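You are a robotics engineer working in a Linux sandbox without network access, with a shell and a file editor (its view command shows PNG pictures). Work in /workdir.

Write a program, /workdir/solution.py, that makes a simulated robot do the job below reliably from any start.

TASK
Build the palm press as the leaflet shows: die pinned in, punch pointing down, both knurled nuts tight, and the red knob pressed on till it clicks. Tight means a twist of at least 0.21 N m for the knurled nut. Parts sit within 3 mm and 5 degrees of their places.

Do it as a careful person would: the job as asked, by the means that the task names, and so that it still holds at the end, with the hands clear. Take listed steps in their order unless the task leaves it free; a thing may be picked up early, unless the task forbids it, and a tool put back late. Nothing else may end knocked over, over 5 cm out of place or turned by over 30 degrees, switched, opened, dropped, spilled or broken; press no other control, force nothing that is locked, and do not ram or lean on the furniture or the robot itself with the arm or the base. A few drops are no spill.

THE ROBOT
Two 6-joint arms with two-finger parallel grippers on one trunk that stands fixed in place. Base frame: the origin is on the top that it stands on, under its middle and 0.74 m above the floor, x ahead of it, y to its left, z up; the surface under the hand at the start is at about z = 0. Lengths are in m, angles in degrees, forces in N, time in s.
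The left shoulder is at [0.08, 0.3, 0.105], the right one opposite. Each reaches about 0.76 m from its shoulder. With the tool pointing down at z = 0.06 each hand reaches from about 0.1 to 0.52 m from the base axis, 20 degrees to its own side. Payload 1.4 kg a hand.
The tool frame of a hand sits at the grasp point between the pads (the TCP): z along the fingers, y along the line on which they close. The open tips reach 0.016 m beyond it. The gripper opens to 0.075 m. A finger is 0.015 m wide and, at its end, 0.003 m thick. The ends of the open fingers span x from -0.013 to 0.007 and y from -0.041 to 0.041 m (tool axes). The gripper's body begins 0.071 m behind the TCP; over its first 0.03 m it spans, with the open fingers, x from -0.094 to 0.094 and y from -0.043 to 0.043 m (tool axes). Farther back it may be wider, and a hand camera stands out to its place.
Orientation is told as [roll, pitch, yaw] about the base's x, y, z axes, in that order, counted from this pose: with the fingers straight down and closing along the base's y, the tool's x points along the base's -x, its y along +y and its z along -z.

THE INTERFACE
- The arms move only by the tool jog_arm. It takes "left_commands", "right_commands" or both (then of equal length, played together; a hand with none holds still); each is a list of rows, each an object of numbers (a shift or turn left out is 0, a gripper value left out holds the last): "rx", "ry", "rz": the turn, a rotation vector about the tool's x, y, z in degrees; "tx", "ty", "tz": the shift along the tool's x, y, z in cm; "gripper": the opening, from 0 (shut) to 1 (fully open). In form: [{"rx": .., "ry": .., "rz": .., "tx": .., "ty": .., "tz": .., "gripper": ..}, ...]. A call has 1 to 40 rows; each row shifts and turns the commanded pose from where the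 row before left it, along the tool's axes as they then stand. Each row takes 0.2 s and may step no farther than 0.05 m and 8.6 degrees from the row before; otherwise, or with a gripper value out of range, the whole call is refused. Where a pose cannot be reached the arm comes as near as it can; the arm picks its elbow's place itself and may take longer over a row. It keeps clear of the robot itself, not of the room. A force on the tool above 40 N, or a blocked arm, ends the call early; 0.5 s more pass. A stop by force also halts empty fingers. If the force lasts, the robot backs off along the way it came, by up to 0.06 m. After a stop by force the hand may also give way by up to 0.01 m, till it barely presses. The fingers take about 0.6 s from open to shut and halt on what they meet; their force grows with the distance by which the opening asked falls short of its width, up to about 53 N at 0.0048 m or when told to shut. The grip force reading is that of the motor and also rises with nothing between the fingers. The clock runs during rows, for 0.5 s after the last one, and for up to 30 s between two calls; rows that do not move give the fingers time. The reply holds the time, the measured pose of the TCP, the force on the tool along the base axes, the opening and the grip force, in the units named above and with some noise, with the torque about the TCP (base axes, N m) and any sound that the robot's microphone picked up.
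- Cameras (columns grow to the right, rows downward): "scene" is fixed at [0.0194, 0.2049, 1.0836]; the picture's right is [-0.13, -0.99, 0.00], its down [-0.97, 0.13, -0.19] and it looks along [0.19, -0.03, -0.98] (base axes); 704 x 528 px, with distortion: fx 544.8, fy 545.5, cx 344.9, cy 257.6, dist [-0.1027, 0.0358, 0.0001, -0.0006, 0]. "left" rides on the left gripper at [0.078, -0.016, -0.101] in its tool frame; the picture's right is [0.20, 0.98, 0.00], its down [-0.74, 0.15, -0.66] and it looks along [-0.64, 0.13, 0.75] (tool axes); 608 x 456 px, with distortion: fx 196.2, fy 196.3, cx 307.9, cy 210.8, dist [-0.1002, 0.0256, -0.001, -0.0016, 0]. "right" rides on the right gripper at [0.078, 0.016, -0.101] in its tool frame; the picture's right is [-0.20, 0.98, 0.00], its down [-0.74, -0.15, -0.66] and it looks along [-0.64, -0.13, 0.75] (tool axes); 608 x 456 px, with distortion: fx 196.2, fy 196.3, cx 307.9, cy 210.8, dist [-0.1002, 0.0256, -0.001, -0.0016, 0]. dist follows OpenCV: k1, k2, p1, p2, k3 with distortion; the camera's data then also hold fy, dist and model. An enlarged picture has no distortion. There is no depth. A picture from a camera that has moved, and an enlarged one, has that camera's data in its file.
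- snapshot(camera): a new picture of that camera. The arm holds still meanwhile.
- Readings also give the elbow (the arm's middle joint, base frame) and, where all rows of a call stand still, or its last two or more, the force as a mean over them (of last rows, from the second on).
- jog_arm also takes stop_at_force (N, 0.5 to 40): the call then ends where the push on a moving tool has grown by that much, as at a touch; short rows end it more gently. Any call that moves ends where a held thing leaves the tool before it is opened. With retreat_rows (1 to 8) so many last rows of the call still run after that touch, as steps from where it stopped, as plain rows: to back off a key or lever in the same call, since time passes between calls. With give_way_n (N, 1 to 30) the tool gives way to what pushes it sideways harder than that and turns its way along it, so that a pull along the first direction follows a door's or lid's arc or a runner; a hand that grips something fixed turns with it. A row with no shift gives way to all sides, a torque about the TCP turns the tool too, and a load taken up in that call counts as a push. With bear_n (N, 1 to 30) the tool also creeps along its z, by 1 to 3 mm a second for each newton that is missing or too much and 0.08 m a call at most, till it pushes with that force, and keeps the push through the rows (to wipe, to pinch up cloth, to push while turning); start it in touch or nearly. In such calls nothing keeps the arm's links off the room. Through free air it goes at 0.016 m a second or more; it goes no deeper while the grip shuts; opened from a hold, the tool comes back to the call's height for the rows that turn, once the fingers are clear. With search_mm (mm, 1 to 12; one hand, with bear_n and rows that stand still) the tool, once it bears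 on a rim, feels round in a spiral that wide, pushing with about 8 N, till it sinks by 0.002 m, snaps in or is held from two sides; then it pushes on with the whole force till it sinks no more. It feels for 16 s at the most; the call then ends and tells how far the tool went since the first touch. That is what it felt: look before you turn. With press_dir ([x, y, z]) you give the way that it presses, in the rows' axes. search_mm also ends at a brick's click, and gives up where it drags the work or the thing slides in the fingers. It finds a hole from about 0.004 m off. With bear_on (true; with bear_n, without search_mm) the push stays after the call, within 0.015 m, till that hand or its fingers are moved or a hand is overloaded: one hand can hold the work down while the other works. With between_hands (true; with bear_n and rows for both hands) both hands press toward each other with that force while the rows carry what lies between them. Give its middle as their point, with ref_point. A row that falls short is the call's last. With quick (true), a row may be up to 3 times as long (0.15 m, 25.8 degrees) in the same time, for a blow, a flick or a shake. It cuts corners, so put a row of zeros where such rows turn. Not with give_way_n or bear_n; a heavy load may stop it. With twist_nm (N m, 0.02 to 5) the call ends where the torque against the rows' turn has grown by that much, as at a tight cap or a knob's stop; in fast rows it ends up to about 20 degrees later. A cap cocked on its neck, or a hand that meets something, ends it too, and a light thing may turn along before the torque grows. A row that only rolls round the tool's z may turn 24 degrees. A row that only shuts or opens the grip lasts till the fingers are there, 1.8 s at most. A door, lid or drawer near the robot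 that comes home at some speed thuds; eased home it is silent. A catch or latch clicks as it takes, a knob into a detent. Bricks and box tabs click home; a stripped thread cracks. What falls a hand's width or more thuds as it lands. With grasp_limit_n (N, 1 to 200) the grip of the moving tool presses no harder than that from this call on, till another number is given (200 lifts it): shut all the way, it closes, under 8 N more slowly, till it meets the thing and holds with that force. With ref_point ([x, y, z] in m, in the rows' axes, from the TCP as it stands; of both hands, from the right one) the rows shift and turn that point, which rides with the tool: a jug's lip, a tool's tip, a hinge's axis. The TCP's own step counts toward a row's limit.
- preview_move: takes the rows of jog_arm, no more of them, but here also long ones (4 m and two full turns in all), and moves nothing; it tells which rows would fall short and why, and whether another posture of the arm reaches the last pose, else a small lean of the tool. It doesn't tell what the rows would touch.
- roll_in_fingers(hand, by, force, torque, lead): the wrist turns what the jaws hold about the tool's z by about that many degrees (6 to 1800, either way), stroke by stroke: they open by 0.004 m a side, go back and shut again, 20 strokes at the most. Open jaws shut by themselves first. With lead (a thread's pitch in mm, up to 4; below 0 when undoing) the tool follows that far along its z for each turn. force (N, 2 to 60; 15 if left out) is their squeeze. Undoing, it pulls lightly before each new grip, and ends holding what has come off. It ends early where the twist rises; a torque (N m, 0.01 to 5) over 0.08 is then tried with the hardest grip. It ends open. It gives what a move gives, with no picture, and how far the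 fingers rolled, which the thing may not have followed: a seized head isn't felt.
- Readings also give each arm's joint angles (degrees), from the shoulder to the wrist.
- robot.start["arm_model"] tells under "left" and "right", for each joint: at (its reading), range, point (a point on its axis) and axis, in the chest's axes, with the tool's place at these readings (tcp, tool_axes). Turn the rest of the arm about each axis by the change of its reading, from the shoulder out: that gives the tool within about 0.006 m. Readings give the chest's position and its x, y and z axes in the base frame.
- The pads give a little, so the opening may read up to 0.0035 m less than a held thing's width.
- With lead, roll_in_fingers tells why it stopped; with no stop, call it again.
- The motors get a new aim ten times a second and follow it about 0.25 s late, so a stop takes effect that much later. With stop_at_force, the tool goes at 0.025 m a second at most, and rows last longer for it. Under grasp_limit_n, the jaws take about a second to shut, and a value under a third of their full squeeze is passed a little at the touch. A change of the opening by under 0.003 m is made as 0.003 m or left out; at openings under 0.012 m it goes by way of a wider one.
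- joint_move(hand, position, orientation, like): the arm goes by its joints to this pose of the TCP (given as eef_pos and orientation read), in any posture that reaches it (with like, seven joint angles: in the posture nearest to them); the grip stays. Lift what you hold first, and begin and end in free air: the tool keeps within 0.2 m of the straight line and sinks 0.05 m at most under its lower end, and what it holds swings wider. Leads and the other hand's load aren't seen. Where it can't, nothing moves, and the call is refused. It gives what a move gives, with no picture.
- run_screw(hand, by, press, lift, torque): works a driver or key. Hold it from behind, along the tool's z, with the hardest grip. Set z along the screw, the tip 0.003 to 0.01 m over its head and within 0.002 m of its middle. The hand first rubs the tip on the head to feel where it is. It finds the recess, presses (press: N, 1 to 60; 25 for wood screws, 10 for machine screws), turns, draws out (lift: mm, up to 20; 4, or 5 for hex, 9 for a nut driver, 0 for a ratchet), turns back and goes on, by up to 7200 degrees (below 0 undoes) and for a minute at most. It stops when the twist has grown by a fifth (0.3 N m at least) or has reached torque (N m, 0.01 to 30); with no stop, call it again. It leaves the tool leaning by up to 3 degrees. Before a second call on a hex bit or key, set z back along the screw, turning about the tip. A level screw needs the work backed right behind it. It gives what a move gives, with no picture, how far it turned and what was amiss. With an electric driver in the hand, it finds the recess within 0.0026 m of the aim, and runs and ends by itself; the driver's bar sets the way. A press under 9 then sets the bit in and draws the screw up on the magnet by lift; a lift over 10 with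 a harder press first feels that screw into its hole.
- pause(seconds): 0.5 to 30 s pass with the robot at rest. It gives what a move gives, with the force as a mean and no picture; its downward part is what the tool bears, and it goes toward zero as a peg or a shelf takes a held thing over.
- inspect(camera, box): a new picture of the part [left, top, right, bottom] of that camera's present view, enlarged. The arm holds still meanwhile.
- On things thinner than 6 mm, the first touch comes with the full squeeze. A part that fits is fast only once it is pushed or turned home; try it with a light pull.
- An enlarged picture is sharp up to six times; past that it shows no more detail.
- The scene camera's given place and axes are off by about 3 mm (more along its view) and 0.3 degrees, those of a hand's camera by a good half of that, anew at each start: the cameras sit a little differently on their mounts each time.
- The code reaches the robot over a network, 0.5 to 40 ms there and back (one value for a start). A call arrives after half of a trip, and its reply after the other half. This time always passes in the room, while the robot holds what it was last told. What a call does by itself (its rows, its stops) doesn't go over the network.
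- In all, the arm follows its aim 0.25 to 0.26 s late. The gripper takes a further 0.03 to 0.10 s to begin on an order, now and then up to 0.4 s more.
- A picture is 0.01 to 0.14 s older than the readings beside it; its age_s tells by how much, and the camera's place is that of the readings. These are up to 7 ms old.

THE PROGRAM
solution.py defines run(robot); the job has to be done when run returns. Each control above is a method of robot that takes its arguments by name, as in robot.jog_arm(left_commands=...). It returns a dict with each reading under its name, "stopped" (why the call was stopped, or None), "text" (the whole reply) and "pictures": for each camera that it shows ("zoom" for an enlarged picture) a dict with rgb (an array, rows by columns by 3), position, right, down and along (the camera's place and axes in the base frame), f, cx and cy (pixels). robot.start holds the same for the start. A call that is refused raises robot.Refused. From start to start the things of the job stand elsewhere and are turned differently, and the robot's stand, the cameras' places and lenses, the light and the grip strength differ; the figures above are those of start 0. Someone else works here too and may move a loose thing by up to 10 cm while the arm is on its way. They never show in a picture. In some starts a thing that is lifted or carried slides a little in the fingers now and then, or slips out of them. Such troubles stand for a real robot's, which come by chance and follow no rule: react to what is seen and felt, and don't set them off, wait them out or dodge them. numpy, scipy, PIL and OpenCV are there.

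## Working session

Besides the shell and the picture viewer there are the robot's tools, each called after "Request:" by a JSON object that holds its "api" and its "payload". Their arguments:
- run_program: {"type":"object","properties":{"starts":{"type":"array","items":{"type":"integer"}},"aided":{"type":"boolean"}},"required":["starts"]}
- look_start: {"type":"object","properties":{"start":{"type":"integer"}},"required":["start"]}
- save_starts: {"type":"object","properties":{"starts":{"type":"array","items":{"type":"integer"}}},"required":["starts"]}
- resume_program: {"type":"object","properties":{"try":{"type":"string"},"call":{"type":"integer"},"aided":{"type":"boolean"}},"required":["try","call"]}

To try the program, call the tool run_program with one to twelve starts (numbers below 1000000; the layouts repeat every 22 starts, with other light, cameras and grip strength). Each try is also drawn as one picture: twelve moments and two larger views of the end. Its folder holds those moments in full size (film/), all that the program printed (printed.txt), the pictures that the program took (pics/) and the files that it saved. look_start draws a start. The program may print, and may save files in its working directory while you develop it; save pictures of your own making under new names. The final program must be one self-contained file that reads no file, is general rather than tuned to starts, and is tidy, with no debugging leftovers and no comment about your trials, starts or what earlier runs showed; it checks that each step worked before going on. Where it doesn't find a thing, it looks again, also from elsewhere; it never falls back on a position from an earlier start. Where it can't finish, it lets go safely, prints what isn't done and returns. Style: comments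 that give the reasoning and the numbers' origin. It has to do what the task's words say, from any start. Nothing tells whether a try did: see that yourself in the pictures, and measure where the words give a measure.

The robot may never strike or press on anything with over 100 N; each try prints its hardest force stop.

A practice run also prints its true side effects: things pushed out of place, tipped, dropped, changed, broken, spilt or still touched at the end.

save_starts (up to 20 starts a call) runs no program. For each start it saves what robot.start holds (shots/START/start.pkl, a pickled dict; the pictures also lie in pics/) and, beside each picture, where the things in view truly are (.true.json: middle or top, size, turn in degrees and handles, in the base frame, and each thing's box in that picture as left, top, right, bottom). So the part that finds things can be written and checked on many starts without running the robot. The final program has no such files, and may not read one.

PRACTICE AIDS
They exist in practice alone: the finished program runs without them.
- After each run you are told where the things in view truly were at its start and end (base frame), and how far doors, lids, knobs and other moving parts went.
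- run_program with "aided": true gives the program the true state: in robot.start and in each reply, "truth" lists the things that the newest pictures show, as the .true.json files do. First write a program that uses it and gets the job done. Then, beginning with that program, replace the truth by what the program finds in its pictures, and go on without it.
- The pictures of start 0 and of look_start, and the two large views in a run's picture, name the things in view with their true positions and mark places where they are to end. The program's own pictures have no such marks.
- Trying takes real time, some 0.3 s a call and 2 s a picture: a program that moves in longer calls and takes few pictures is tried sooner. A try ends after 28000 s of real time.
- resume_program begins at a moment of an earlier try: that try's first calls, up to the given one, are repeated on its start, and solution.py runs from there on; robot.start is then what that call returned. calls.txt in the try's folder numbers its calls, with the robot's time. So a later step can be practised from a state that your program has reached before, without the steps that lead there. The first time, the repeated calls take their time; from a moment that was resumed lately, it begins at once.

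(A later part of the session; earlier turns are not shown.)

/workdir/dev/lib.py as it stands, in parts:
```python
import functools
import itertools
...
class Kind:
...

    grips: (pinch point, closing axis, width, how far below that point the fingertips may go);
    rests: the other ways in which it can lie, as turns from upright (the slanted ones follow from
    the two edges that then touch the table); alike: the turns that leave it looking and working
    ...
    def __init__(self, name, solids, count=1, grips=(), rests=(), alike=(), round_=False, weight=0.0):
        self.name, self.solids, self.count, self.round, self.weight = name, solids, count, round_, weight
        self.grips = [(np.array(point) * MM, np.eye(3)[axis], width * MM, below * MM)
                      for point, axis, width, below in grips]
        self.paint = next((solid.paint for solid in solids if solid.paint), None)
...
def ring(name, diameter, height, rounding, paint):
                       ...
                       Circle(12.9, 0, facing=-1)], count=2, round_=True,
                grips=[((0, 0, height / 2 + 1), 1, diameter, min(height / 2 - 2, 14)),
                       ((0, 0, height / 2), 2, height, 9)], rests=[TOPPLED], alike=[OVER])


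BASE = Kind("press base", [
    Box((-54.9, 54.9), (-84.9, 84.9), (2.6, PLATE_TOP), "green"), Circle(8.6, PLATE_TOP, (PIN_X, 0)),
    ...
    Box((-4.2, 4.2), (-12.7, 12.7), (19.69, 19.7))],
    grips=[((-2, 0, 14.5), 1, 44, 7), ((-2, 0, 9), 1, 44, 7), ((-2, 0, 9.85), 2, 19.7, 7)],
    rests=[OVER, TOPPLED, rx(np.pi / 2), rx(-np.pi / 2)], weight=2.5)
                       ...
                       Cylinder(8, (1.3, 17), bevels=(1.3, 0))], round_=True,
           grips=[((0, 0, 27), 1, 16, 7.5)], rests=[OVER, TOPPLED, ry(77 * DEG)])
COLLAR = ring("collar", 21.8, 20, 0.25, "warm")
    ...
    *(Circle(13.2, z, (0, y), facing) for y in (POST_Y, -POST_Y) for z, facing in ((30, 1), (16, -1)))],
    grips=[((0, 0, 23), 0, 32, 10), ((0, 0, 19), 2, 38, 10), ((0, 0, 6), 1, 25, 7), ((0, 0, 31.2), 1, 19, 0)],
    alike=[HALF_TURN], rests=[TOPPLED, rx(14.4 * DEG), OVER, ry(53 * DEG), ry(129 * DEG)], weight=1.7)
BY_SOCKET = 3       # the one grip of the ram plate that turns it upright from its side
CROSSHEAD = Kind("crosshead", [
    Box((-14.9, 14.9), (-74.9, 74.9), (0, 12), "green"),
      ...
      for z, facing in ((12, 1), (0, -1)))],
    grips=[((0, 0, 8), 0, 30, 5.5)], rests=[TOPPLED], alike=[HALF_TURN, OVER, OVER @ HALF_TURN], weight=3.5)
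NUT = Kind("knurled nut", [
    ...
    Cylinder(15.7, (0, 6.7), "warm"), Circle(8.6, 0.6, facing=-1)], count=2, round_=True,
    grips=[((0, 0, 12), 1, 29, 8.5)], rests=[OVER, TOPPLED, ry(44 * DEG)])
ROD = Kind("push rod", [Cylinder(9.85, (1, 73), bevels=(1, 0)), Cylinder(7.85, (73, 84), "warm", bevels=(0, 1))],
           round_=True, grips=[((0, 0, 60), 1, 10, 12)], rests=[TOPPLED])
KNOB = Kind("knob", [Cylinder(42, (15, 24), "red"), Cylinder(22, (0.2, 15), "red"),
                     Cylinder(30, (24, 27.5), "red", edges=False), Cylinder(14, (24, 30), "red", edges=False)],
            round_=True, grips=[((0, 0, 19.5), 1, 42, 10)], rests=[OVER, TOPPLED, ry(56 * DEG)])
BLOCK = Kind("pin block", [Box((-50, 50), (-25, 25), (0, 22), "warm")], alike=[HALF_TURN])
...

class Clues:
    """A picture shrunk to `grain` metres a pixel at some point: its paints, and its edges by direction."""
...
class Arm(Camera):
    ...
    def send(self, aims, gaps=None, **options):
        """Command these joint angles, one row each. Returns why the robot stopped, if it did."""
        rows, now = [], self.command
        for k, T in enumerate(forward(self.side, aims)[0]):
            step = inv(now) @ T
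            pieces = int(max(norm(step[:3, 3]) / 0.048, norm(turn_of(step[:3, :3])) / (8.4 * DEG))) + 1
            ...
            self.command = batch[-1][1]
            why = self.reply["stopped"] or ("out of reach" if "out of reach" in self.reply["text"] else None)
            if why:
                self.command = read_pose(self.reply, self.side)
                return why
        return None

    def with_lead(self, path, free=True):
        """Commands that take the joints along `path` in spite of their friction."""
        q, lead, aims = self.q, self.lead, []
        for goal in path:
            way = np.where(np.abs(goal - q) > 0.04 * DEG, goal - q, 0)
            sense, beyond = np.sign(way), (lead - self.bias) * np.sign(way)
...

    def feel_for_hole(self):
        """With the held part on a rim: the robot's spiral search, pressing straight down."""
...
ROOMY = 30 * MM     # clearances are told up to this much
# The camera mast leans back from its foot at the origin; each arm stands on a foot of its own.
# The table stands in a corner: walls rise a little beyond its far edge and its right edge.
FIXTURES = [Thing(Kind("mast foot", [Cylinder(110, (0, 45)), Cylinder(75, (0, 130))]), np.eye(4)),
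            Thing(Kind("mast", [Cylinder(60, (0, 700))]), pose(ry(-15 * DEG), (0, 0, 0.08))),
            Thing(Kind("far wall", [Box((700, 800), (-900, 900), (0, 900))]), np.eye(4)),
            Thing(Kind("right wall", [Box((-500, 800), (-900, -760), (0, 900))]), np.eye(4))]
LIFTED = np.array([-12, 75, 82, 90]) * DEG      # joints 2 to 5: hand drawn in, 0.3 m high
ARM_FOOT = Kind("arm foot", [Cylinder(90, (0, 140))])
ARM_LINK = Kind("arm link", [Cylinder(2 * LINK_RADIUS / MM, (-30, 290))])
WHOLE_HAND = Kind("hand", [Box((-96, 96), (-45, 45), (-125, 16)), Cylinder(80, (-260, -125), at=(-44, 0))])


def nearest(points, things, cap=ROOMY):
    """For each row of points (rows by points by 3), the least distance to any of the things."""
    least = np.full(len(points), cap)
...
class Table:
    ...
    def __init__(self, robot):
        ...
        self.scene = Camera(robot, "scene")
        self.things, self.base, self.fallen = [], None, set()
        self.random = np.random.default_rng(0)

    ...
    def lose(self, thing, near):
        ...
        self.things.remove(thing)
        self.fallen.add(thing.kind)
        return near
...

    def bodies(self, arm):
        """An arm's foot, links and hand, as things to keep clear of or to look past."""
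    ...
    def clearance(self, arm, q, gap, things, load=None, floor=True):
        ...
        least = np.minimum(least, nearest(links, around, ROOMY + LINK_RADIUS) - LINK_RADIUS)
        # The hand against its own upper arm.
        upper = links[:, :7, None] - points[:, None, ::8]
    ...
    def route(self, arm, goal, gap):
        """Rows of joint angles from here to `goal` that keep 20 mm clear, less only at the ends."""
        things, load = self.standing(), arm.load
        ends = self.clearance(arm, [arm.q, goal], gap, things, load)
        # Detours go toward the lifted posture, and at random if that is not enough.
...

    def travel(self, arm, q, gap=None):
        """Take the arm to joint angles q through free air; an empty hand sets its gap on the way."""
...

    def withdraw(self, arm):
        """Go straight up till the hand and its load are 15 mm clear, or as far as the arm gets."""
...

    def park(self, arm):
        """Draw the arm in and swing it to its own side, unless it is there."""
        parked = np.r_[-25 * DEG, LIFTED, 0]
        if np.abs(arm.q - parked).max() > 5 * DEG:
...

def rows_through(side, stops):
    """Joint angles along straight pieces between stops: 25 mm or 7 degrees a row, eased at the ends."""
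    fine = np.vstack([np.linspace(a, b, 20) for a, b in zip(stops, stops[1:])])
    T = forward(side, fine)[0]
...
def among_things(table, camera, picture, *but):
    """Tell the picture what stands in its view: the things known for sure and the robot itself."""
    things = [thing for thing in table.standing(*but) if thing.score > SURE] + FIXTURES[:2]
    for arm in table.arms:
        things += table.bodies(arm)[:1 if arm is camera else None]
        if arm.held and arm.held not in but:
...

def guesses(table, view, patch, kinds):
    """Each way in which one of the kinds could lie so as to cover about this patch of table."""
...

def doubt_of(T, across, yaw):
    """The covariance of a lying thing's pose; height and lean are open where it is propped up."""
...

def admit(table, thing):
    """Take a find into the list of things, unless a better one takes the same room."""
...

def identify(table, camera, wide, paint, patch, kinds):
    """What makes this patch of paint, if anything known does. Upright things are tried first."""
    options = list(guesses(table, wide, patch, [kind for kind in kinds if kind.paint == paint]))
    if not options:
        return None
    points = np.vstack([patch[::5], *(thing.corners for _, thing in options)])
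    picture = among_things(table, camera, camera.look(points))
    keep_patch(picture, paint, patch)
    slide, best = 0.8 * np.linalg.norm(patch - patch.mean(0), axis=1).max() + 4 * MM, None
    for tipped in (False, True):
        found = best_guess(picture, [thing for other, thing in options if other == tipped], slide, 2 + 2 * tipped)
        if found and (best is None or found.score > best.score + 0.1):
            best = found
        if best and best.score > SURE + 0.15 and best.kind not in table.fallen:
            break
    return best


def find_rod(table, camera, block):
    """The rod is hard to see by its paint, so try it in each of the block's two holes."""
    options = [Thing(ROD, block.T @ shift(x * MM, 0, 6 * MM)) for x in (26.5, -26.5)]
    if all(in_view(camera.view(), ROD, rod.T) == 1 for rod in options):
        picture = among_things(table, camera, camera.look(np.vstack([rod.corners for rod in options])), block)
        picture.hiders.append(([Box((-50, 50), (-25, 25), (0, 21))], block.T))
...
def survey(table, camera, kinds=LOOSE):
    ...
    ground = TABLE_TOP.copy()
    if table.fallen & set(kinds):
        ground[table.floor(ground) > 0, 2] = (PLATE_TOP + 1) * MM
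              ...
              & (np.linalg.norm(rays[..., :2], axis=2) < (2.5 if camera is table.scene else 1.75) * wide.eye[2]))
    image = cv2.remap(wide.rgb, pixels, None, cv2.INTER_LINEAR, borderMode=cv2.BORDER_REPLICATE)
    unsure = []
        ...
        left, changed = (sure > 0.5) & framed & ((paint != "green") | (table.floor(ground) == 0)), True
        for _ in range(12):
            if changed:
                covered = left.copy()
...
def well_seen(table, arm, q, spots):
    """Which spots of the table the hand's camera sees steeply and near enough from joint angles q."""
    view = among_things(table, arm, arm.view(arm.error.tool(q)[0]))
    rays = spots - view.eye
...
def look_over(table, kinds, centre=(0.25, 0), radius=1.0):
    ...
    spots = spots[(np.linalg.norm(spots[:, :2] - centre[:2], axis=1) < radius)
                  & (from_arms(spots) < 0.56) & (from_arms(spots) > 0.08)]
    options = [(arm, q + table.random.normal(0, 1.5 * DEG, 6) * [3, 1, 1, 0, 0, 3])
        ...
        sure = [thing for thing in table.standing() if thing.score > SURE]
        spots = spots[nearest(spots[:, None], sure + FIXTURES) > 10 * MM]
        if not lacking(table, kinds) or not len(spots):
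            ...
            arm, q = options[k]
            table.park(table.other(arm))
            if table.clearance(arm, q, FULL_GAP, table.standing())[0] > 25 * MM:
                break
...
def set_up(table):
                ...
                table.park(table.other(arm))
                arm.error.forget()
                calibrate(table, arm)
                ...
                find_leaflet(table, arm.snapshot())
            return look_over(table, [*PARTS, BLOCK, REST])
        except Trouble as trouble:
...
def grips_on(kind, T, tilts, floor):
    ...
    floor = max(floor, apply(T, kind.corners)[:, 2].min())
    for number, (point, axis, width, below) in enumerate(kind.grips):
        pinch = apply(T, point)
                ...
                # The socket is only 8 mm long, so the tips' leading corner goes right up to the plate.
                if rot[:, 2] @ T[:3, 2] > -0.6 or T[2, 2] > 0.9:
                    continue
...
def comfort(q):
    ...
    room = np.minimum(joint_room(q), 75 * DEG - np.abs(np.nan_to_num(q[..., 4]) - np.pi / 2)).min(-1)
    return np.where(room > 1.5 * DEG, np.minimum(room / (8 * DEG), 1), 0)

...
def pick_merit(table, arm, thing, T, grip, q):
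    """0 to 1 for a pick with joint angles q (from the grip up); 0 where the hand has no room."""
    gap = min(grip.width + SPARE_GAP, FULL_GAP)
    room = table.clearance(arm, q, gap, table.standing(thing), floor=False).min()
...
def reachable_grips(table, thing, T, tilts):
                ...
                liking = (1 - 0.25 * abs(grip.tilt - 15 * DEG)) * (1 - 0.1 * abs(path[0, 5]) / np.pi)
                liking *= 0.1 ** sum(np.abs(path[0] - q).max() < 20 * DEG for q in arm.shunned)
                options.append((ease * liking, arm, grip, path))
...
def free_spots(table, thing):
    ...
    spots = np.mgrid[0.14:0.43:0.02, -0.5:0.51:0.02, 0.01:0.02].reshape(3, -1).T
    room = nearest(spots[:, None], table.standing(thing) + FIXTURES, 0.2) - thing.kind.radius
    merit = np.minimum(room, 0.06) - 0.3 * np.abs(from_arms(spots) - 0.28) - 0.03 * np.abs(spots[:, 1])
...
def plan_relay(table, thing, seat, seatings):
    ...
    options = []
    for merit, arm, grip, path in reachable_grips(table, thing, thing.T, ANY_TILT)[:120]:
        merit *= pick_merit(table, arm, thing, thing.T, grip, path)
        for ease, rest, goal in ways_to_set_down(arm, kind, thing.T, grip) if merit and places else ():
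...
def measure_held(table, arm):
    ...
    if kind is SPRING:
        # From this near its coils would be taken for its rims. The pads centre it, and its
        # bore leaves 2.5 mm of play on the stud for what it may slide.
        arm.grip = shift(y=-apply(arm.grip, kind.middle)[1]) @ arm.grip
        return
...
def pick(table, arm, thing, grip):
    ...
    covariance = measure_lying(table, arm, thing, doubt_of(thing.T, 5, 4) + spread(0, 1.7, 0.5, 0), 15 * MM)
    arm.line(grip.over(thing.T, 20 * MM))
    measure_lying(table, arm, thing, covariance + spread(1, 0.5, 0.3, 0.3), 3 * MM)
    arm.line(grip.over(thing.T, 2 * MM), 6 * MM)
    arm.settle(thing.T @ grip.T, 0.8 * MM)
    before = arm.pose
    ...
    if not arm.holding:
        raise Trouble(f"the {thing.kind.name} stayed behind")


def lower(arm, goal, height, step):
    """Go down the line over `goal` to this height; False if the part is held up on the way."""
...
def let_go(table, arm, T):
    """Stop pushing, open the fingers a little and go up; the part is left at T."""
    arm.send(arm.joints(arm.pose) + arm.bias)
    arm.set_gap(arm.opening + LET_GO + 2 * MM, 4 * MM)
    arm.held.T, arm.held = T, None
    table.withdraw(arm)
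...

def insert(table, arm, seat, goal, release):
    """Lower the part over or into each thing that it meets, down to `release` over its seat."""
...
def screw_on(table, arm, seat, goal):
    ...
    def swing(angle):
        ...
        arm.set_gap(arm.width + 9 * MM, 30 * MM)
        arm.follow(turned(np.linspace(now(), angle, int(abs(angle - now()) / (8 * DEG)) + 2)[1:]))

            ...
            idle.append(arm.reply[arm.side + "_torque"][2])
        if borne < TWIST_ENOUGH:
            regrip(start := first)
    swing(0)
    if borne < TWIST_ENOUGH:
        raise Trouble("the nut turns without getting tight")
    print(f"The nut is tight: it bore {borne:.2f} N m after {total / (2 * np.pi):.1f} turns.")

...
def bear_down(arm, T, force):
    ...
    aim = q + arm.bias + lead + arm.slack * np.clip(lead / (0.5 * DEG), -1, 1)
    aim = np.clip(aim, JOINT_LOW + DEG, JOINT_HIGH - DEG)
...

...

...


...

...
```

View /workdir/view/a.png

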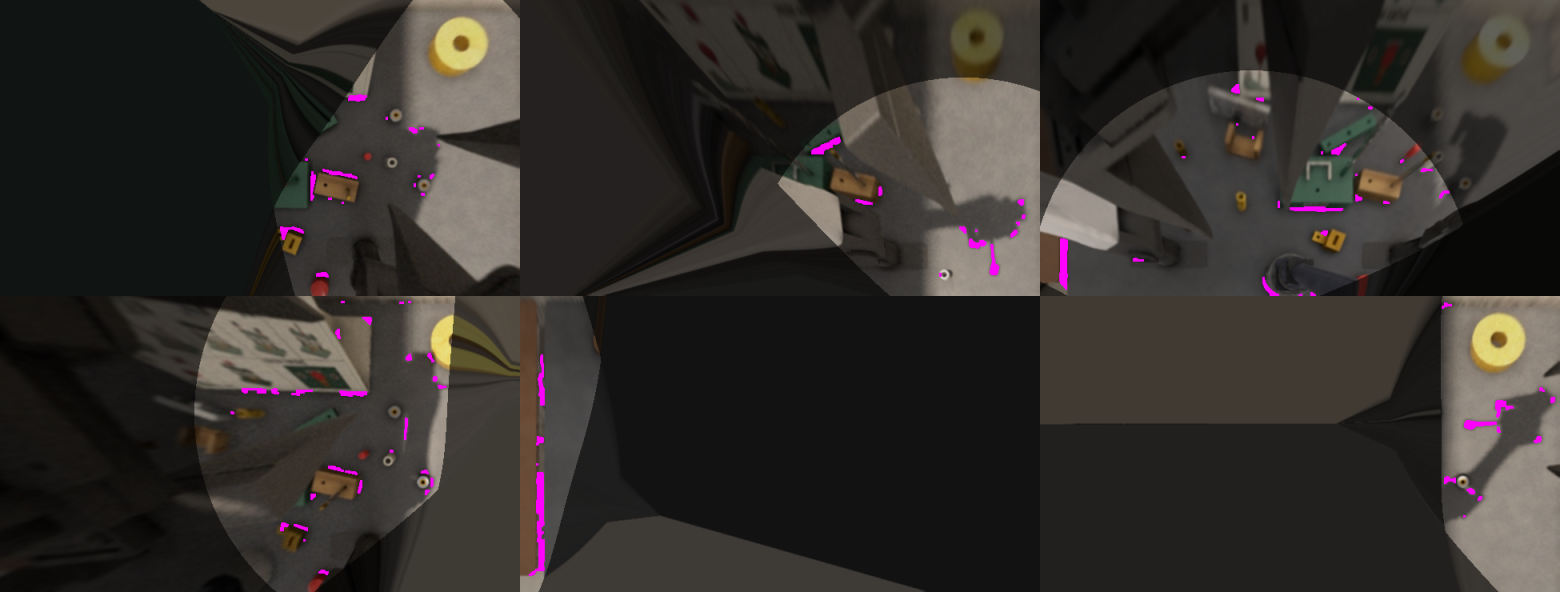

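```bash
cd /workdir/dev; cp -r src src_030; cat > e4.py <<'E'
from sub import *
# ---- shapes: capsule
sub('20','''def surface_points(''','''class Capsule:
    """All within `radius` of a level line along y; it is only kept clear of."""

    def __init__(self, radius, half_length, z):
        self.radius, self.line = radius * MM, Box((0, 0), (-half_length, half_length), (z, z))
        self.corners = Box((-radius, radius), (-half_length - radius, half_length + radius),
                           (z - radius, z + radius)).corners
        self.paint, self.edges = None, False

    def distance(self, points):
        return self.line.distance(points) - self.radius


def surface_points(''')
# ---- things: rim grip
sub('25','''                       ((0, 0, height / 2), 2, height, 9)], rests''','''                       ((0, 0, height / 2), 2, height, 9), ((0, 0, height - 3), 1, diameter, 6)],
                rests''')
sub('25','''BY_SOCKET = 3       # the one grip of the ram plate that turns it upright from its side
''','')
sub('25','''BASE = Kind("press base", [''','''BY_RIM = 2          # a ring's shallow grip, for places where the hand cannot go lower
BY_SOCKET = 3       # the one grip of the ram plate that turns it upright from its side
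BASE = Kind("press base", [''')
# ---- hand
sub('45','''        rows, now = [], self.command
''','''        rows, now = [], self.command
        aims = np.clip(aims, JOINT_LOW + 0.5 * DEG, JOINT_HIGH - 0.5 * DEG)
''')
sub('45','''            why = self.reply["stopped"] or ("out of reach" if "out of reach" in self.reply["text"] else None)
            if why:
                self.command = read_pose(self.reply, self.side)
                return why
''','''            if why := self.reply["stopped"]:
                self.command = read_pose(self.reply, self.side)
                return why
            if "out of reach" in self.reply["text"]:
                self.go_slack()
                return "out of reach"
''')
between('45','''        self.command = read_pose(self.reply, self.side)
        self.take_readings(self.robot.joint_move(''','''    def feel_for_hole''','''        self.command = read_pose(self.reply, self.side)
        # Right at the robot's own body this is refused; it is asked again once the hand is clear.
        with contextlib.suppress(self.robot.Refused):
            self.take_readings(self.robot.joint_move(
                hand=self.side, position=self.reply[self.side + "_eef_pos"],
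                orientation=self.reply[self.side + "_orientation"],
                like=self.reply[self.side + "_joint angles"]))

''')
sub('10','import functools','import contextlib\nimport functools')
# ---- table
between('50','''# The camera mast leans''','''ARM_LINK =''','''# The camera mast leans back from its foot at the origin; each arm stands on a foot of its own.
MAST = [Thing(Kind("mast foot", [Cylinder(110, (0, 45)), Cylinder(75, (0, 130))]), np.eye(4)),
        Thing(Kind("mast", [Cylinder(60, (0, 700))]), pose(ry(-15 * DEG), (0, 0, 0.08)))]
ARM_FOOT = Kind("arm foot", [Cylinder(90, (0, 140))])
# The robot lets no hand come nearer to either foot than this (mapped with preview_move).
KEPT_OUT = [Thing(Kind("kept out", [Capsule(44, 71, 38), Capsule(67, 0, 115)]), shift(*foot[:2]))
            for foot in ARM_BASE.values()]
# The table stands in a corner; its walls and its left edge are counted from the press base.
WALLS = [Kind("far wall", [Box((440, 540), (-740, 900), (0, 900))]),
         Kind("right wall", [Box((-700, 540), (-740, -640), (0, 900))])]
LEFT_EDGE = 0.63
LIFTED = np.array([-12, 75, 82, 90]) * DEG      # joints 2 to 5: hand drawn in, 0.3 m high
PARKED = np.r_[-25 * DEG, LIFTED, 0]            # and swung to the arm's own side
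''')
sub('50','''        self.things, self.base, self.fallen = [], None, set()
''','''        self.things, self.base = [], None
        self.astray = set()     # kinds of which one may lie any way up, or on the plate of the press
        self.disproved = []     # finds that did not hold from close by
''')
sub('50','self.fallen.add(thing.kind)','self.astray.add(thing.kind)')
between('50','''    def bodies(self, arm):''','''        # The hand against its own''','''    def bodies(self, arm, q=None):
        """An arm's foot, links and hand, as things to keep clear of or to look past."""
        q = arm.q if q is None else q
        joints = forward(arm.side, q)[1][0] + arm.error.terms[10:13]
        ways = np.diff(joints[:3], axis=0)
        return [Thing(ARM_FOOT, pose(at=(ARM_BASE[arm.side] + arm.error.terms[10:13]) * [1, 1, 0])),
                *(Thing(ARM_LINK, pose(tipping(way), start)) for way, start in zip(ways, joints)),
                Thing(WHOLE_HAND, arm.error.tool(q)[0])]

    def clearance(self, arm, q, gap, things, load=None, floor=True):
        """For rows of joint angles: how far the arm, and a load (tool-frame points), keep clear.

        The other arm counts as parked, since it is before this one travels.
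        """
        q = np.atleast_2d(q)
        read, joints = forward(arm.side, q)
        skin = hand_skin(arm.side, gap)
        points = carried(arm.fix @ arm.error.tool(q), skin if load is None else np.vstack([skin, load]))
        around = things + MAST + self.bodies(self.other(arm), PARKED)
        least = np.minimum(nearest(points, around + self.bodies(arm)[:1]), nearest(carried(read, skin), KEPT_OUT))
        if floor:
            least = np.minimum(least, points[..., 2].min(1))
        links = link_points(joints) + arm.error.terms[10:13]
        least = np.minimum(least, nearest(links, around, ROOMY + LINK_RADIUS) - LINK_RADIUS)
''')
sub('50','''        things, load = self.standing(), arm.load
        ends''','''        things, load = self.standing() + self.bodies(self.other(arm)), arm.load
        ends''')
between('50','''    def travel(self, arm, q, gap=None):''','''    def withdraw''','''    def move(self, arm, q, gap=None):
        arm.fix = np.eye(4)
        path = self.route(arm, q, max(arm.opening, gap or 0))
        arm.follow(path, None if gap is None else np.full(len(path), gap))

    def park(self, arm):
        if np.abs(arm.q - PARKED).max() > 5 * DEG:
            self.move(arm, PARKED)

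    def travel(self, arm, q, gap=None):
        """Take the arm to joint angles q through free air; an empty hand sets its gap on the way."""
        self.park(self.other(arm))
        self.move(arm, q, gap)

''')
between('50','''
    def park(self, arm):
        """Draw the arm in''','''

def rows_through''','')
# ---- finding
sub('35','''class Clues:''','''def blots(image, window):
    """What is a fifth lighter or darker than the `window` pixels round it, whatever its paint."""
    green = np.uint8(np.clip(image[..., 1], 0, 255))
    odd = np.abs(np.log((green + 12.0) / (cv2.medianBlur(green, int(window) | 1) + 12.0))) > 0.2
    return cv2.morphologyEx(np.uint8(odd), cv2.MORPH_CLOSE, np.ones((5, 5), np.uint8))


class Clues:''')
sub('55','''if thing.score > SURE] + FIXTURES[:2]''','''if thing.score > SURE] + MAST''')
between('55','''def guesses(''','''def doubt_of''','''def guesses(table, view, patch, kinds, whole):
    """Each way in which one of the kinds could lie so that its paint, or the `whole`, makes this patch."""
    pixel, area = view.project(patch.mean(0)), len(patch) * CELL ** 2
    for kind in kinds:
        # Parts are laid out upright, but for the ram plate, which tips off its narrow punch.
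        rests = kind.rests if kind in table.astray or kind is RAM else kind.rests[:1]
        floors = (0, PLATE_TOP * MM) if kind in table.astray else (0,)
        for (number, rest), floor in itertools.product(enumerate(rests), floors):
            still = kind.round and abs(rest[2, 2]) > 0.99
            half = any(abs((rest @ alike @ inv(rest))[2, 2] - 1) < 0.01 for alike in kind.alike[1:])
            for yaw in (0,) if still else range(0, 180 if half else 360, 12):
                T = raised(spin(yaw * DEG) @ rest, floor)
                shape = apply(T, kind.corners if whole else kind.painted)
                middle = (shape.min(0) + shape.max(0)) / 2
                move = view.on_level(pixel, middle[2])[0] - middle
                shadow = view.on_level(view.project(shape + move), patch[:, 2].mean())[:, :2]
                # Part of it may be hidden, or it may run together with a neighbour.
                if (0.3 < area / cv2.contourArea(cv2.convexHull(np.float32(shadow))) < 3
                        and (kind not in PARTS or from_arms(move) < 0.6 and abs(table.floor(move) - floor) < MM)):
                    yield number > 0, Thing(kind, pose(at=move) @ T)


''')
sub('55','''def admit(table, thing):''','''def suspicion(table, thing):
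    """What to take off a find's score where chance fits are common."""
    # The white margin of the leaflet, with its printed lines, looks like a pale part on its side.
    at_leaflet = thing.kind.paint == "pale" and lean_of(thing.T) > 20 * DEG and any(
        leaflet.distance(thing.skin).min() < 8 * MM for leaflet in table.best(LEAFLET))
    again = any(other.kind is thing.kind and norm(other.middle - thing.middle) < 20 * MM for other in table.disproved)
    return 0.4 * at_leaflet + 0.25 * again


def admit(table, thing):''')
between('55','''def identify(''','''def find_rod''','''def identify(table, camera, wide, paint, patch, kinds):
    """What makes this patch of paint, if anything known does. Upright things are tried first."""
    if paint is None:
        kinds = [kind for kind in lacking(table, kinds) if kind in table.astray]
    options = list(guesses(table, wide, patch, [kind for kind in kinds if paint in (kind.paint, None)], paint is None))
    if not options:
        return None
    points = np.vstack([patch[::5], *(thing.corners for _, thing in options)])
    picture = among_things(table, camera, camera.look(points))
    keep_patch(picture, paint or "blot", patch)
    slide, best = 0.8 * np.linalg.norm(patch - patch.mean(0), axis=1).max() + 4 * MM, None
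    for tipped in (False, True):
        found = best_guess(picture, [thing for other, thing in options if other == tipped], slide, 2 + 2 * tipped)
        if found:
            found.score -= suspicion(table, found)
        if found and (best is None or found.score > best.score + 0.1):
            best = found
        if best and best.score > SURE + 0.15 and best.kind not in table.astray:
            break
    return best


''')
sub('55','''    if table.fallen & set(kinds):''','''    thorough = table.astray & set(lacking(table, kinds))
    if thorough:''')
between('55','''    image = cv2.remap(wide.rgb''','''        for _ in range(12):
            if changed''','''    if table.base:
        framed &= ground[..., 1] < table.base.T[1, 3] + LEFT_EDGE
    image = cv2.remap(wide.rgb, pixels, None, cv2.INTER_LINEAR, borderMode=cv2.BORDER_REPLICATE)
    image, unsure = cv2.blur(np.float32(image), (2, 2)), []
    masks = paints(image, wide.grey, 70 * MM / CELL)
    if thorough:
        # Paint does not show a white part in sunlight, or the dark rod.
        masks[None] = blots(image, 50 * MM / CELL)
    for paint, sure in masks.items():
        left, changed = (sure > 0.5) & framed & ((paint != "green") | (table.floor(ground) == 0)), True
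''')
sub('55','''sure + FIXTURES) > 10''','''sure + MAST) > 10''')
sub('55','''(from_arms(spots) > 0.08)]''','''(from_arms(spots) > 0.06)
                  & (spots[:, 1] < table.base.T[1, 3] + LEFT_EDGE)]''')
sub('55','''            table.park(table.other(arm))
            if table.clearance''','''            if table.clearance''')
sub('55','''    view = among_things(table, arm, arm.view(arm.error.tool(q)[0]))''','''    view = among_things(table, arm, arm.view(arm.error.tool(q)[0]))''')
sub('55','''        things += table.bodies(arm)[:1 if arm is camera else None]''','''        things += table.bodies(arm)[:1] if arm is camera else table.bodies(arm, PARKED)''')
sub('60','''                table.park(table.other(arm))
                arm.error.forget()''','''                arm.error.forget()''')
sub('60','''            return look_over(''','''            table.things += [Thing(wall, shift(*table.base.T[:2, 3])) for wall in WALLS]
            return look_over(''')
# ---- handling
sub('70','''    return np.where(room > 1.5 * DEG, np.minimum(room / (8 * DEG), 1), 0)''','''    return ramp(room, 1.5 * DEG, 8.5 * DEG)''')
sub('70','''                liking *= 0.1 ** sum(''','''                liking *= 0.1 if thing.kind in (COLLAR, SPRING, SPACER) and grip.key[0] == BY_RIM else 1
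                liking *= 0.1 ** sum(''')
sub('70','table.standing(thing) + FIXTURES, 0.2)','table.standing(thing) + MAST + KEPT_OUT, 0.2)')
sub('70','''thing.T, ANY_TILT)[:120]:
''','''thing.T, ANY_TILT):
        if len(options) > 150:
            break
''')
sub('70','''    table.park(table.other(arm))
    gap = min''','''    gap = min''')
sub('70','''    arm.line(grip.over(thing.T, 20 * MM))
    measure_lying(table, arm, thing, covariance + spread(1, 0.5, 0.3, 0.3), 3 * MM)
''','''    arm.line(grip.over(thing.T, 20 * MM))
    if thing.kind is not SPRING:    # from this near its coils would be taken for its rims
        measure_lying(table, arm, thing, covariance + spread(1, 0.5, 0.3, 0.3), 3 * MM)
''')
sub('70','''        # From this near its coils would be taken for its rims. The pads centre it, and its
        # bore leaves 2.5 mm of play on the stud for what it may slide.
''','''        # The pads centre it, and its bore leaves 2.5 mm of play on the stud for what it may slide.
''')
sub('70','''        raise Trouble(f"the {thing.kind.name} stayed behind")
''','''        raise Trouble(f"the {thing.kind.name} stayed behind")
    if table.floor(thing.middle):
        table.withdraw(arm)
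''')
sub('70','''    arm.send(arm.joints(arm.pose) + arm.bias)
    arm.set_gap(arm.opening + LET_GO + 2 * MM, 4 * MM)
''','''    relaxed = arm.joints(arm.pose)[0] + arm.bias
    arm.send([relaxed + arm.bearing(arm.q)])
    # The lead that bore the part's weight goes as the fingers open.
    arm.send([relaxed] * 3, arm.opening + np.array([0.5, 1, 1]) * (LET_GO + 2 * MM))
''')
between('70','''def insert(''',None,'''def centre_on_stud(arm, above):
    """Touch the stud inside the held ring from four sides; the middle tells how the ring truly sits."""
    for axis in rz(heading_of(arm.pose)).T[:2]:
        touches = []
        for sense in (1, -1):
            # The play is 2.5 mm each way, the ring may be as far off, and friction takes 2 mm.
            arm.line(pose(at=sense * 7 * MM * axis) @ above @ inv(arm.grip), 3 * MM, free=False)
            touches.append((apply(arm.pose @ arm.grip, (0, 0, 8 * MM)) - above[:3, 3]) @ axis)
        note("touch", a=touches[0], b=touches[1])
        arm.grip = inv(arm.pose) @ pose(at=-np.mean(touches) * axis) @ arm.pose @ arm.grip
    arm.line(above @ inv(arm.grip), 3 * MM)
    arm.settle(above @ inv(arm.grip), 0.5 * MM, apply(arm.grip, [(0, 0, 0)]))


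def enter(table, arm, seat, goal, entry, depth):
    """Get the part past one thing that it has to slip over or into, down to `depth` over its seat."""
    def past():
        return arm.height_over(goal) < max(entry - 4 * MM, depth + 1.5 * MM)

    # A ring that has the stud inside it cannot be far off, so it is tried without another look.
    on_stud = seat.slides and entry < seat.entries[0]
    for attempt, aside in enumerate((0, 3.5, -7, 10.5, -14)):
        if not on_stud:
            if seat.kind is SPRING:
                # It is not measured in the fingers, so try to either side along the pads.
                arm.grip = shift(aside * MM) @ arm.grip
            line_up(table, arm, seat, goal, entry)
        elif attempt:
            centre_on_stud(arm, raised(goal, arm.height_over(goal)))
        if lower(arm, goal, depth, 4 * MM) or past():
            return
        rim = max(arm.height_over(goal), entry)
        # The robot's own search takes a spring's giving way for the hole.
        if seat.kind is not SPRING or attempt > 1:
            arm.feel_for_hole()
            note("felt", off=between(goal, arm.pose @ arm.grip), text=arm.reply["stopped"])
            if past():
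                return
        arm.line(raised(goal, rim + 3.5 * MM) @ inv(arm.grip), 4 * MM, free=False)
    raise Trouble(f"the {seat.kind.name} does not go in")


def insert(table, arm, seat, goal, release):
    """Lower the part over or into each thing that it meets, down to `release` over its seat."""
    def go_down(height, short):
        if not lower(arm, goal, height, 15 * MM) and arm.height_over(goal) > height + short:
            raise Trouble(f"the {seat.kind.name} is held up {arm.height_over(goal) / MM:.0f} mm over its place")

    for entry in seat.entries[seat.entries >= release]:
        go_down(entry + 4 * MM, 8 * MM)
        enter(table, arm, seat, goal, entry, max(release, entry - 6 * MM))
    # A ring that is on its post finds the rest of the way by itself.
    go_down(release, 50 * MM if seat.slides else 5 * MM)
    note("down", by=arm.height_over(goal))


def seen_at(table, arm, thing, T, higher):
    """Look for a part at pose T in the press, or up to so much higher. Returns its pose, or None."""
    kind = thing.kind

    def shown(tool):
        view = among_things(table, arm, arm.view(tool), thing)
        return view.shows(apply(T, kind.skin)).mean()

    def best_fit(starts):
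        picture = arm.look(np.vstack([apply(start, kind.corners) for start in starts]), 10)
        among_things(table, arm, picture, thing)
        seen, agreement = max((fit(kind.solids, start, [picture], spread(1, 2.5, 1.5, 1.5), (14, 10, 7, 5, 3, 3, 2),
                                   kind.middle)[:2] for start in starts), key=lambda result: result[1])
        note("after", picture, kind, seen, ag=agreement, off=between(T, seen), shown=shown(arm.pose))
        return seen, agreement

    others = sorted(views_of_base(table, arm), key=lambda q: -shown(arm.error.tool(q)[0]))[:2]
    elsewhere = [*(raised(T, height) for height in np.arange(0, higher, 5 * MM)),
                 *(pose(at=rz(angle) @ [4 * MM, 0, 0]) @ raised(T, height)
                   for angle in np.arange(4) * np.pi / 2 for height in (0, 5 * MM))]
    found = [(None, 0.35)]
    for q in [None] * int(shown(arm.pose) > 0.4) + others:
        if q is not None:
            table.travel(arm, q, FULL_GAP)
        sight_press(table, arm, 2)
        seen, agreement = best_fit([T])
        if agreement > 0.35 and norm(apply(seen, kind.middle) - apply(T, kind.middle)) < 2.7 * MM:
            return seen
        found.append(best_fit(elsewhere))
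    return max(found, key=lambda result: result[1])[0]
''')
# ---- fastening
sub('80','''        arm.follow(turned(np.linspace(now(), angle, int(abs(angle - now()) / (8 * DEG)) + 2)[1:]))''','''        path = turned(np.linspace(now(), angle, int(abs(angle - now()) / (8 * DEG)) + 2)[1:])
        # A swing that ends short only makes the next stroke shorter.
        with contextlib.suppress(Trouble):
            arm.follow(path)''')
sub('80','''    swing(0)
    if borne < TWIST_ENOUGH:
        raise Trouble("the nut turns without getting tight")
''','''    if borne < TWIST_ENOUGH:
        raise Trouble("the nut turns without getting tight")
    swing(0)
''')
sub('80','''    aim = np.clip(aim, JOINT_LOW + DEG, JOINT_HIGH - DEG)
''','')
# ---- job
between('90','''def loose_ones(''','''def take(''','''def loose_ones(table, kind, near):
    """The parts of a kind that are still to go in; looks for one, first near a point, if none is known."""
    def known():
        return [thing for thing in table.best(kind) if not thing.built]

    if near is not None:
        look_over(table, [kind], near, 0.16)
    for _ in range(2):
        if not known():
            table.astray.add(kind)
            look_over(table, [kind])
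    if not known():
        raise Trouble(f"no {kind.name} is to be seen")
    # One that lies in the press has to be out of the way first.
    return [thing for thing in known() if table.floor(thing.middle)] or known()


''')
between('90','''    confirm(table, arm, thing, goal)


def confirm''','''def recover''','''    confirm(table, arm, seat, thing, goal)


def confirm(table, arm, seat, thing, goal):
    """Count the part as built in if a picture shows it in its place; else note where it is."""
    thing.T = goal
    seen = seen_at(table, arm, thing, goal, seat.entries[0] + 5 * MM)
    if seen is None:
        table.astray.add(thing.kind)
        raise NotThere(f"the {thing.kind.name} is not seen in its place", thing)
    off = norm(apply(seen, thing.kind.middle) - thing.middle)
    # A nut that has tightened and a knob that has clicked are home, and must not be pulled at.
    thing.built = off < 3 * MM or thing.kind in (NUT, KNOB)
    if thing.kind is ROD or not thing.built:
        thing.T = seen
    if not thing.built:
        raise Trouble(f"the {thing.kind.name} sits {off / MM:.0f} mm off its place")


def fell_home(table, seat, near):
    """Whether a part that slipped out right over its seat has dropped into it."""
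    if seat.kind in (NUT, KNOB) or norm(near[:2] - seat.T[:2, 3]) > 25 * MM:
        return False
    thing = Thing(seat.kind, seat.T)
    table.things.append(thing)
    confirm(table, min(table.arms, key=lambda arm: norm(arm.pose[:3, 3] - near)), seat, thing, seat.T)
    return True


''')
between('90','''def recover(''','''def build_in''','''def recover(table, trouble):
    """Bring the hands clear after a trouble. Returns where a part that is gone was last, and if it fell."""
    near, fell = None, False
    if isinstance(trouble, NotThere) and trouble.thing in table.things and trouble.thing is not table.base:
        near = trouble.thing.middle
        table.things.remove(trouble.thing)
        table.disproved.append(trouble.thing)
    for arm in table.arms:
        if arm.held and not arm.holding:
            near, fell = table.lose(arm.held, apply(arm.pose @ arm.grip, arm.held.kind.middle)), True
            arm.held = None
        if table.clearance(arm, arm.q, arm.opening, table.standing(), arm.load)[0] < 15 * MM or arm.pose[2, 3] < 0.1:
            arm.go_slack()
            if not arm.held:
                arm.set_gap(max(arm.opening, arm.width + LET_GO))
            table.withdraw(arm)
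            arm.go_slack()
    return near, fell


''')
sub('90','''                near, misses = recover(table, last), misses + 1
                if fell_home(table, seat, near):''','''                (near, fell), misses = recover(table, last), misses + 1
                if fell and fell_home(table, seat, near):''')
E
python3 e4.py && python3 build.py t_x.py && python3 -c "import lib" && grep -n "FIXTURES\|fallen" src/*.py; cat o_plan.py
```

```text
src/50_table.py:68:        """Forget a part that has fallen or tipped near this point, which is returned."""
src/55_finding.py:164:    # What has fallen may lie on the plate of the press as well, so that is searched just over its top.
from lib import *
exec(open('t_seq.py').read())
class R: pass
r=R();r.start=pickle.load(open('/workdir/shots/0/start.pkl','rb'));r.start['truth']=json.load(open('/workdir/shots/0/pics/000_scene.true.json'))['things']
tb=Table(r);tb.things=true_things(r.start);tb.base=next(t for t in tb.things if t.kind is BASE);tb.base.T[2,3]=0
tb.things+=[Thing(LEAFLET,shift(.53,.16)@LEAFLET.rests[0]),Thing(BLOCK,shift(.24,-.104)@spin(-77*DEG)),Thing(SPOOL,shift(.6,.42))]
for a in tb.arms:a.q=np.r_[-40*DEG,LIFTED,0]
for seat in seats(tb):
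  for k in range(3):
    plan,thing,relay=choose(tb,seat)
    if plan is None: thing.T=seat.T;thing.built=True;break
    thing.T=plan.goal;thing.built=not relay
    if not relay:break
```

```bash
cd /workdir/dev; cat > o_plan2.py <<'E'
from lib import *
class R: Refused=Exception
def table_for(k):
    r=R();r.start=pickle.load(open('/workdir/shots/%d/start.pkl'%k,'rb'));tb=Table(r);L=layout(k)
    tb.things=[];base=None
    for t in L:
        x=from_truth(t);c=np.array(t['centre'])
        if x.kind is BASE: base=c[:2];continue
        if x.kind is RAM and t['tilt']>3:
            rest=RAM.rests[1 if t['tilt']>50 else 2];x.T=shift(*c[:2])@spin(t['yaw']*DEG+np.pi/2)@rest
        if not any(y.kind is x.kind and norm(y.middle-x.middle)<.01 for y in tb.things): tb.things.append(x)
    for t in L:
        for n,o in (('spool',(.35,.46)),('roll',(.34,-.35)),('rest',(.12,.21))):
            if base is None and n in t['name']: base=np.array(t['centre'][:2])-o
    if base is None: return None
    tb.base=Thing(BASE,shift(*base));tb.things+=[tb.base]+[Thing(w,shift(*base)) for w in WALLS]
    for a in tb.arms: a.q=PARKED.copy()
    return tb
if __name__=='__main__':
  for k in map(int,sys.argv[1:]):
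    tb=table_for(k);s='';t0=time.time()
    if tb is None: print(k,'no base');continue
    for seat in seats_of(tb):
        for n in range(5):
            loose=[t for t in tb.best(seat.kind) if not t.built];c={}
            if not loose: s+=' %s:missing'%seat.kind.name[:5];break
            plan,thing=max(((plan_direct(tb,t,t.T,seat,c),t) for t in loose),key=lambda p:p[0].merit);rel=Plan()
            if plan.merit<.12: rel,other=max(((plan_relay(tb,t,seat,c),t) for t in loose),key=lambda p:p[0].merit)
            if plan.merit>.3*rel.merit:
                if plan.merit<.3 or n: s+=' %s:%.2f'%(seat.kind.name[:6],plan.merit)
                thing.T=plan.goal;thing.built=True;break
            if not rel.merit: s+=' %s:NONE'%seat.kind.name+str(thing.middle);break
            g=rel.goal;up=g[2,:3];s+=' [%s %s g%d t%d %.3f]'%(seat.kind.name[:6],rel.arm.side[0],rel.grip.key[0],rel.grip.tilt/DEG,rel.merit)
            x=min([x[1] for x in ways_to_set_down(rel.arm,seat.kind,g,rel.grip)],key=lambda x:norm(x[2,:3]-up));other.T=shift(*apply(g,seat.kind.middle)[:2])@x
    print(k,s,'%.0fs'%(time.time()-t0),flush=True)
E
(python3 o_plan2.py 0 1 2 3 4 5 6 7 8 9 10 > /tmp/p1 2>&1 &  python3 o_plan2.py 11 12 13 14 15 16 17 18 19 20 21 > /tmp/p2 2>&1; wait); cat /tmp/p1 /tmp/p2
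```

```text
0  [die l g0 t10 0.965] die:0.52 [ram pl l g0 t-20 0.597] ram pl:0.80 9s
1  [die l g0 t10 0.672] die:0.35 9s
2  [ram pl l g0 t-10 0.885] ram pl:0.83 7s
3  7s
4 no base
5  die p:missing [collar l g0 t-37 0.253] collar:0.68 12s
6  sprin:missing 5s
7  [die l g0 t10 0.898] die:0.47 7s
8  [collar l g0 t-10 0.872] collar:0.76 sprin:missing [knob r g0 t-20 0.839] knob:0.86 14s
9  [ram pl l g0 t0 0.924] ram pl:0.80 10s
10  7s
11  [die l g0 t10 0.898] die:0.47 sprin:missing 7s
12  7s
13  colla:missing 5s
14  [die pi r g0 t-29 0.091] die pi:0.63 ram pl:0.23 10s
15  ram pl:0.16 7s
16  spacer:0.15 7s
17  spring:0.13 knurl:missing 10s
18  die:0.19 [collar l g0 t-10 0.850] collar:0.75 12s
19  die:0.25 [die pi r g0 t-29 0.376] die pi:0.68 crossh:0.30 knob:missing 10s
20  die:0.26 ram plate:NONE[0.4  0.29 0.02] 7s
21  [die l g0 t10 0.810] die:0.43 [crossh r g0 t-20 0.821] crossh:0.68 7s
```

```bash
cd /workdir/dev; python3 - <<'E'
from lib import *
for k in (20,15,16):
  for t in layout(k):
    if t['name'] in('ram plate','wooden rest','blue cord spool'): print(k,t['name'],t['centre'],t['yaw'],t['tilt'])
from mont import mont
mont(['/workdir/shots/20/pics/000_scene.png','/workdir/shots/20/pics/000_left.png'],'/workdir/view/a.png',2)
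E
```

```text
20 ram plate [0.401, 0.286, 0.019] -81.0 0
20 wooden rest [0.355, 0.24, 0.012] -90.0 0
15 ram plate [0.449, 0.338, 0.019] 79.0 0
15 wooden rest [0.405, 0.29, 0.012] -90.0 0
16 ram plate [0.415, 0.233, 0.019] 56.0 0
```

View /workdir/view/a.png

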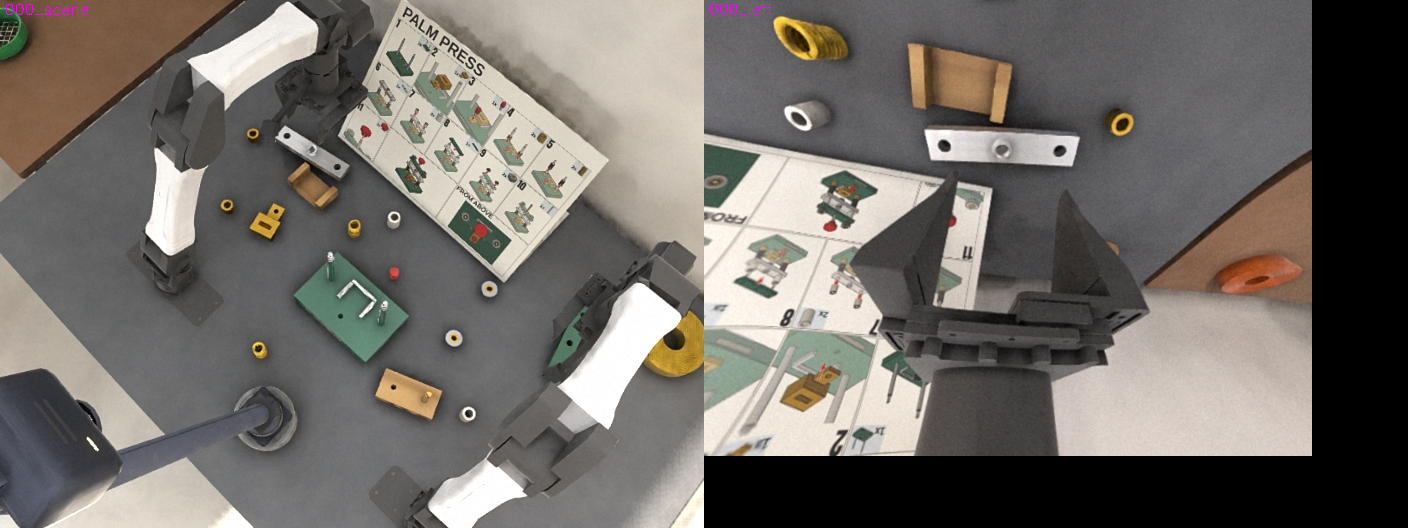

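```bash
cd /workdir/dev; cat > e5.py <<'E'
from sub import *
sub('25','''    grips: (pinch point, closing axis, width, how far below that point the fingertips may go);
    rests: the''','''    grips: (pinch point, closing axis, width, how far below that point the fingertips may go,
    liking from 0 to 1; the little liked ones are for places that leave the hand no choice);
    rests: the''')
sub('25','''width * MM, below * MM)
                      for point, axis, width, below in grips]''','''width * MM, below * MM, liking)
                      for point, axis, width, below, liking in grips]''')
sub('25','''min(height / 2 - 2, 14)),
                       ((0, 0, height / 2), 2, height, 9), ((0, 0, height - 3), 1, diameter, 6)],''','''min(height / 2 - 2, 14), 1),
                       ((0, 0, height / 2), 2, height, 9, 1), ((0, 0, height - 3), 1, diameter, 6, 0.1)],''')
sub('25','''BY_RIM = 2          # a ring's shallow grip, for places where the hand cannot go lower
BY_SOCKET = 3       # the one grip of the ram plate that turns it upright from its side
''','')
sub('25','''grips=[((-2, 0, 14.5), 1, 44, 7), ((-2, 0, 9), 1, 44, 7), ((-2, 0, 9.85), 2, 19.7, 7)],''','''grips=[((-2, 0, 14.5), 1, 44, 7, 1), ((-2, 0, 9), 1, 44, 7, 1), ((-2, 0, 9.85), 2, 19.7, 7, 1),
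           ((0, 0, 14.5), 0, 36, 7, 0.2)],''')
sub('25','((0, 0, 27), 1, 16, 7.5)','((0, 0, 27), 1, 16, 7.5, 1)')
sub('25','''grips=[((0, 0, 23), 0, 32, 10), ((0, 0, 19), 2, 38, 10), ((0, 0, 6), 1, 25, 7), ((0, 0, 31.2), 1, 19, 0)],''','''grips=[((0, 0, 23), 0, 32, 10, 1), ((0, 0, 19), 2, 38, 10, 1), ((0, 0, 6), 1, 25, 7, 1),
           ((0, 0, 31.2), 1, 19, 0, 0.7), *(((0, y, 23), 0, 32, 10, 0.4) for y in (20, -20))],''')
sub('25','''CROSSHEAD = Kind(''','''BY_SOCKET = 3       # the one grip of the ram plate that turns it upright from its side
CROSSHEAD = Kind(''')
sub('25','''    grips=[((0, 0, 8), 0, 30, 5.5)], rests=[TOPPLED], alike''','''    grips=[((0, 0, 8), 0, 30, 5.5, 1), *(((0, y, 8), 0, 30, 5.5, 0.2) for y in (20, -20)),
           ((0, 0, 6), 2, 12, 12, 1)],
    rests=[TOPPLED], alike''')
sub('25','((0, 0, 12), 1, 29, 8.5)','((0, 0, 12), 1, 29, 8.5, 1)')
sub('25','((0, 0, 60), 1, 10, 12)','((0, 0, 60), 1, 10, 12, 1)')
sub('25','((0, 0, 19.5), 1, 42, 10)','((0, 0, 19.5), 1, 42, 10, 1)')
sub('70','(point, axis, width, below) in enumerate','(point, axis, width, below, _) in enumerate')
sub('70',''' > -0.6 or T[2, 2] > 0.9:''',''' > -0.6:''')
sub('70','''                liking *= 0.1 if thing.kind in (COLLAR, SPRING, SPACER) and grip.key[0] == BY_RIM else 1
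''','''                liking *= thing.kind.grips[grip.key[0]][4]
''')
E
python3 e5.py && python3 build.py t_x.py; sed -i 's/s+=. %s:%.2f.%(seat.kind.name\[:6\],plan.merit)/s+=" %s:%.2f g%d t%d"%(seat.kind.name[:6],plan.merit,plan.grip.key[0],plan.grip.tilt\/DEG)/; s/if plan.merit<.3 or n:/if plan.merit<.3 or n or plan.grip.key[0]>1:/' o_plan2.py;  (python3 o_plan2.py 0 1 2 3 5 6 7 8 9 10 > /tmp/p1 2>&1 &  python3 o_plan2.py 11 12 13 14 15 16 17 18 19 20 21 > /tmp/p2 2>&1; wait); cat /tmp/p1 /tmp/p2
```

```text
0  [die l g0 t10 0.965] die:0.52 g0 t10 ram pl:0.57 g3 t20 9s
1  [die l g0 t10 0.672] die:0.35 g0 t10 9s
2  ram pl:0.56 g3 t20 7s
3  7s
5  die p:missing [collar l g0 t-37 0.253] collar:0.68 g0 t20 13s
6  sprin:missing 6s
7  [die l g0 t10 0.898] die:0.47 g0 t20 ram pl:0.50 g3 t29 8s
8  [collar l g0 t-10 0.872] collar:0.76 g0 t20 sprin:missing [knob r g0 t-20 0.839] knob:0.86 g0 t20 13s
9  ram pl:0.51 g3 t29 8s
10  6s
11  [die l g0 t10 0.898] die:0.47 g0 t20 sprin:missing 9s
12  8s
13  colla:missing ram pl:0.23 g3 t47 6s
14  [die pi r g0 t-29 0.091] die pi:0.63 g0 t29 ram pl:0.16 g3 t40 12s
15  ram pl:0.58 g3 t20 7s
16  spacer:0.15 g0 t-10 7s
17  spring:0.13 g0 t40 knurl:missing 10s
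18  die:0.19 g0 t10 [collar l g0 t-10 0.850] collar:0.75 g0 t20 12s
19  die:0.25 g0 t29 [die pi r g0 t-29 0.376] die pi:0.68 g0 t29 crossh:0.30 g0 t20 knob:missing 10s
20  die:0.26 g0 t-10 ram pl:0.54 g3 t29 7s
21  [die l g0 t10 0.810] die:0.43 g0 t29 [crossh r g0 t-20 0.821] crossh:0.68 g0 t29 7s
```

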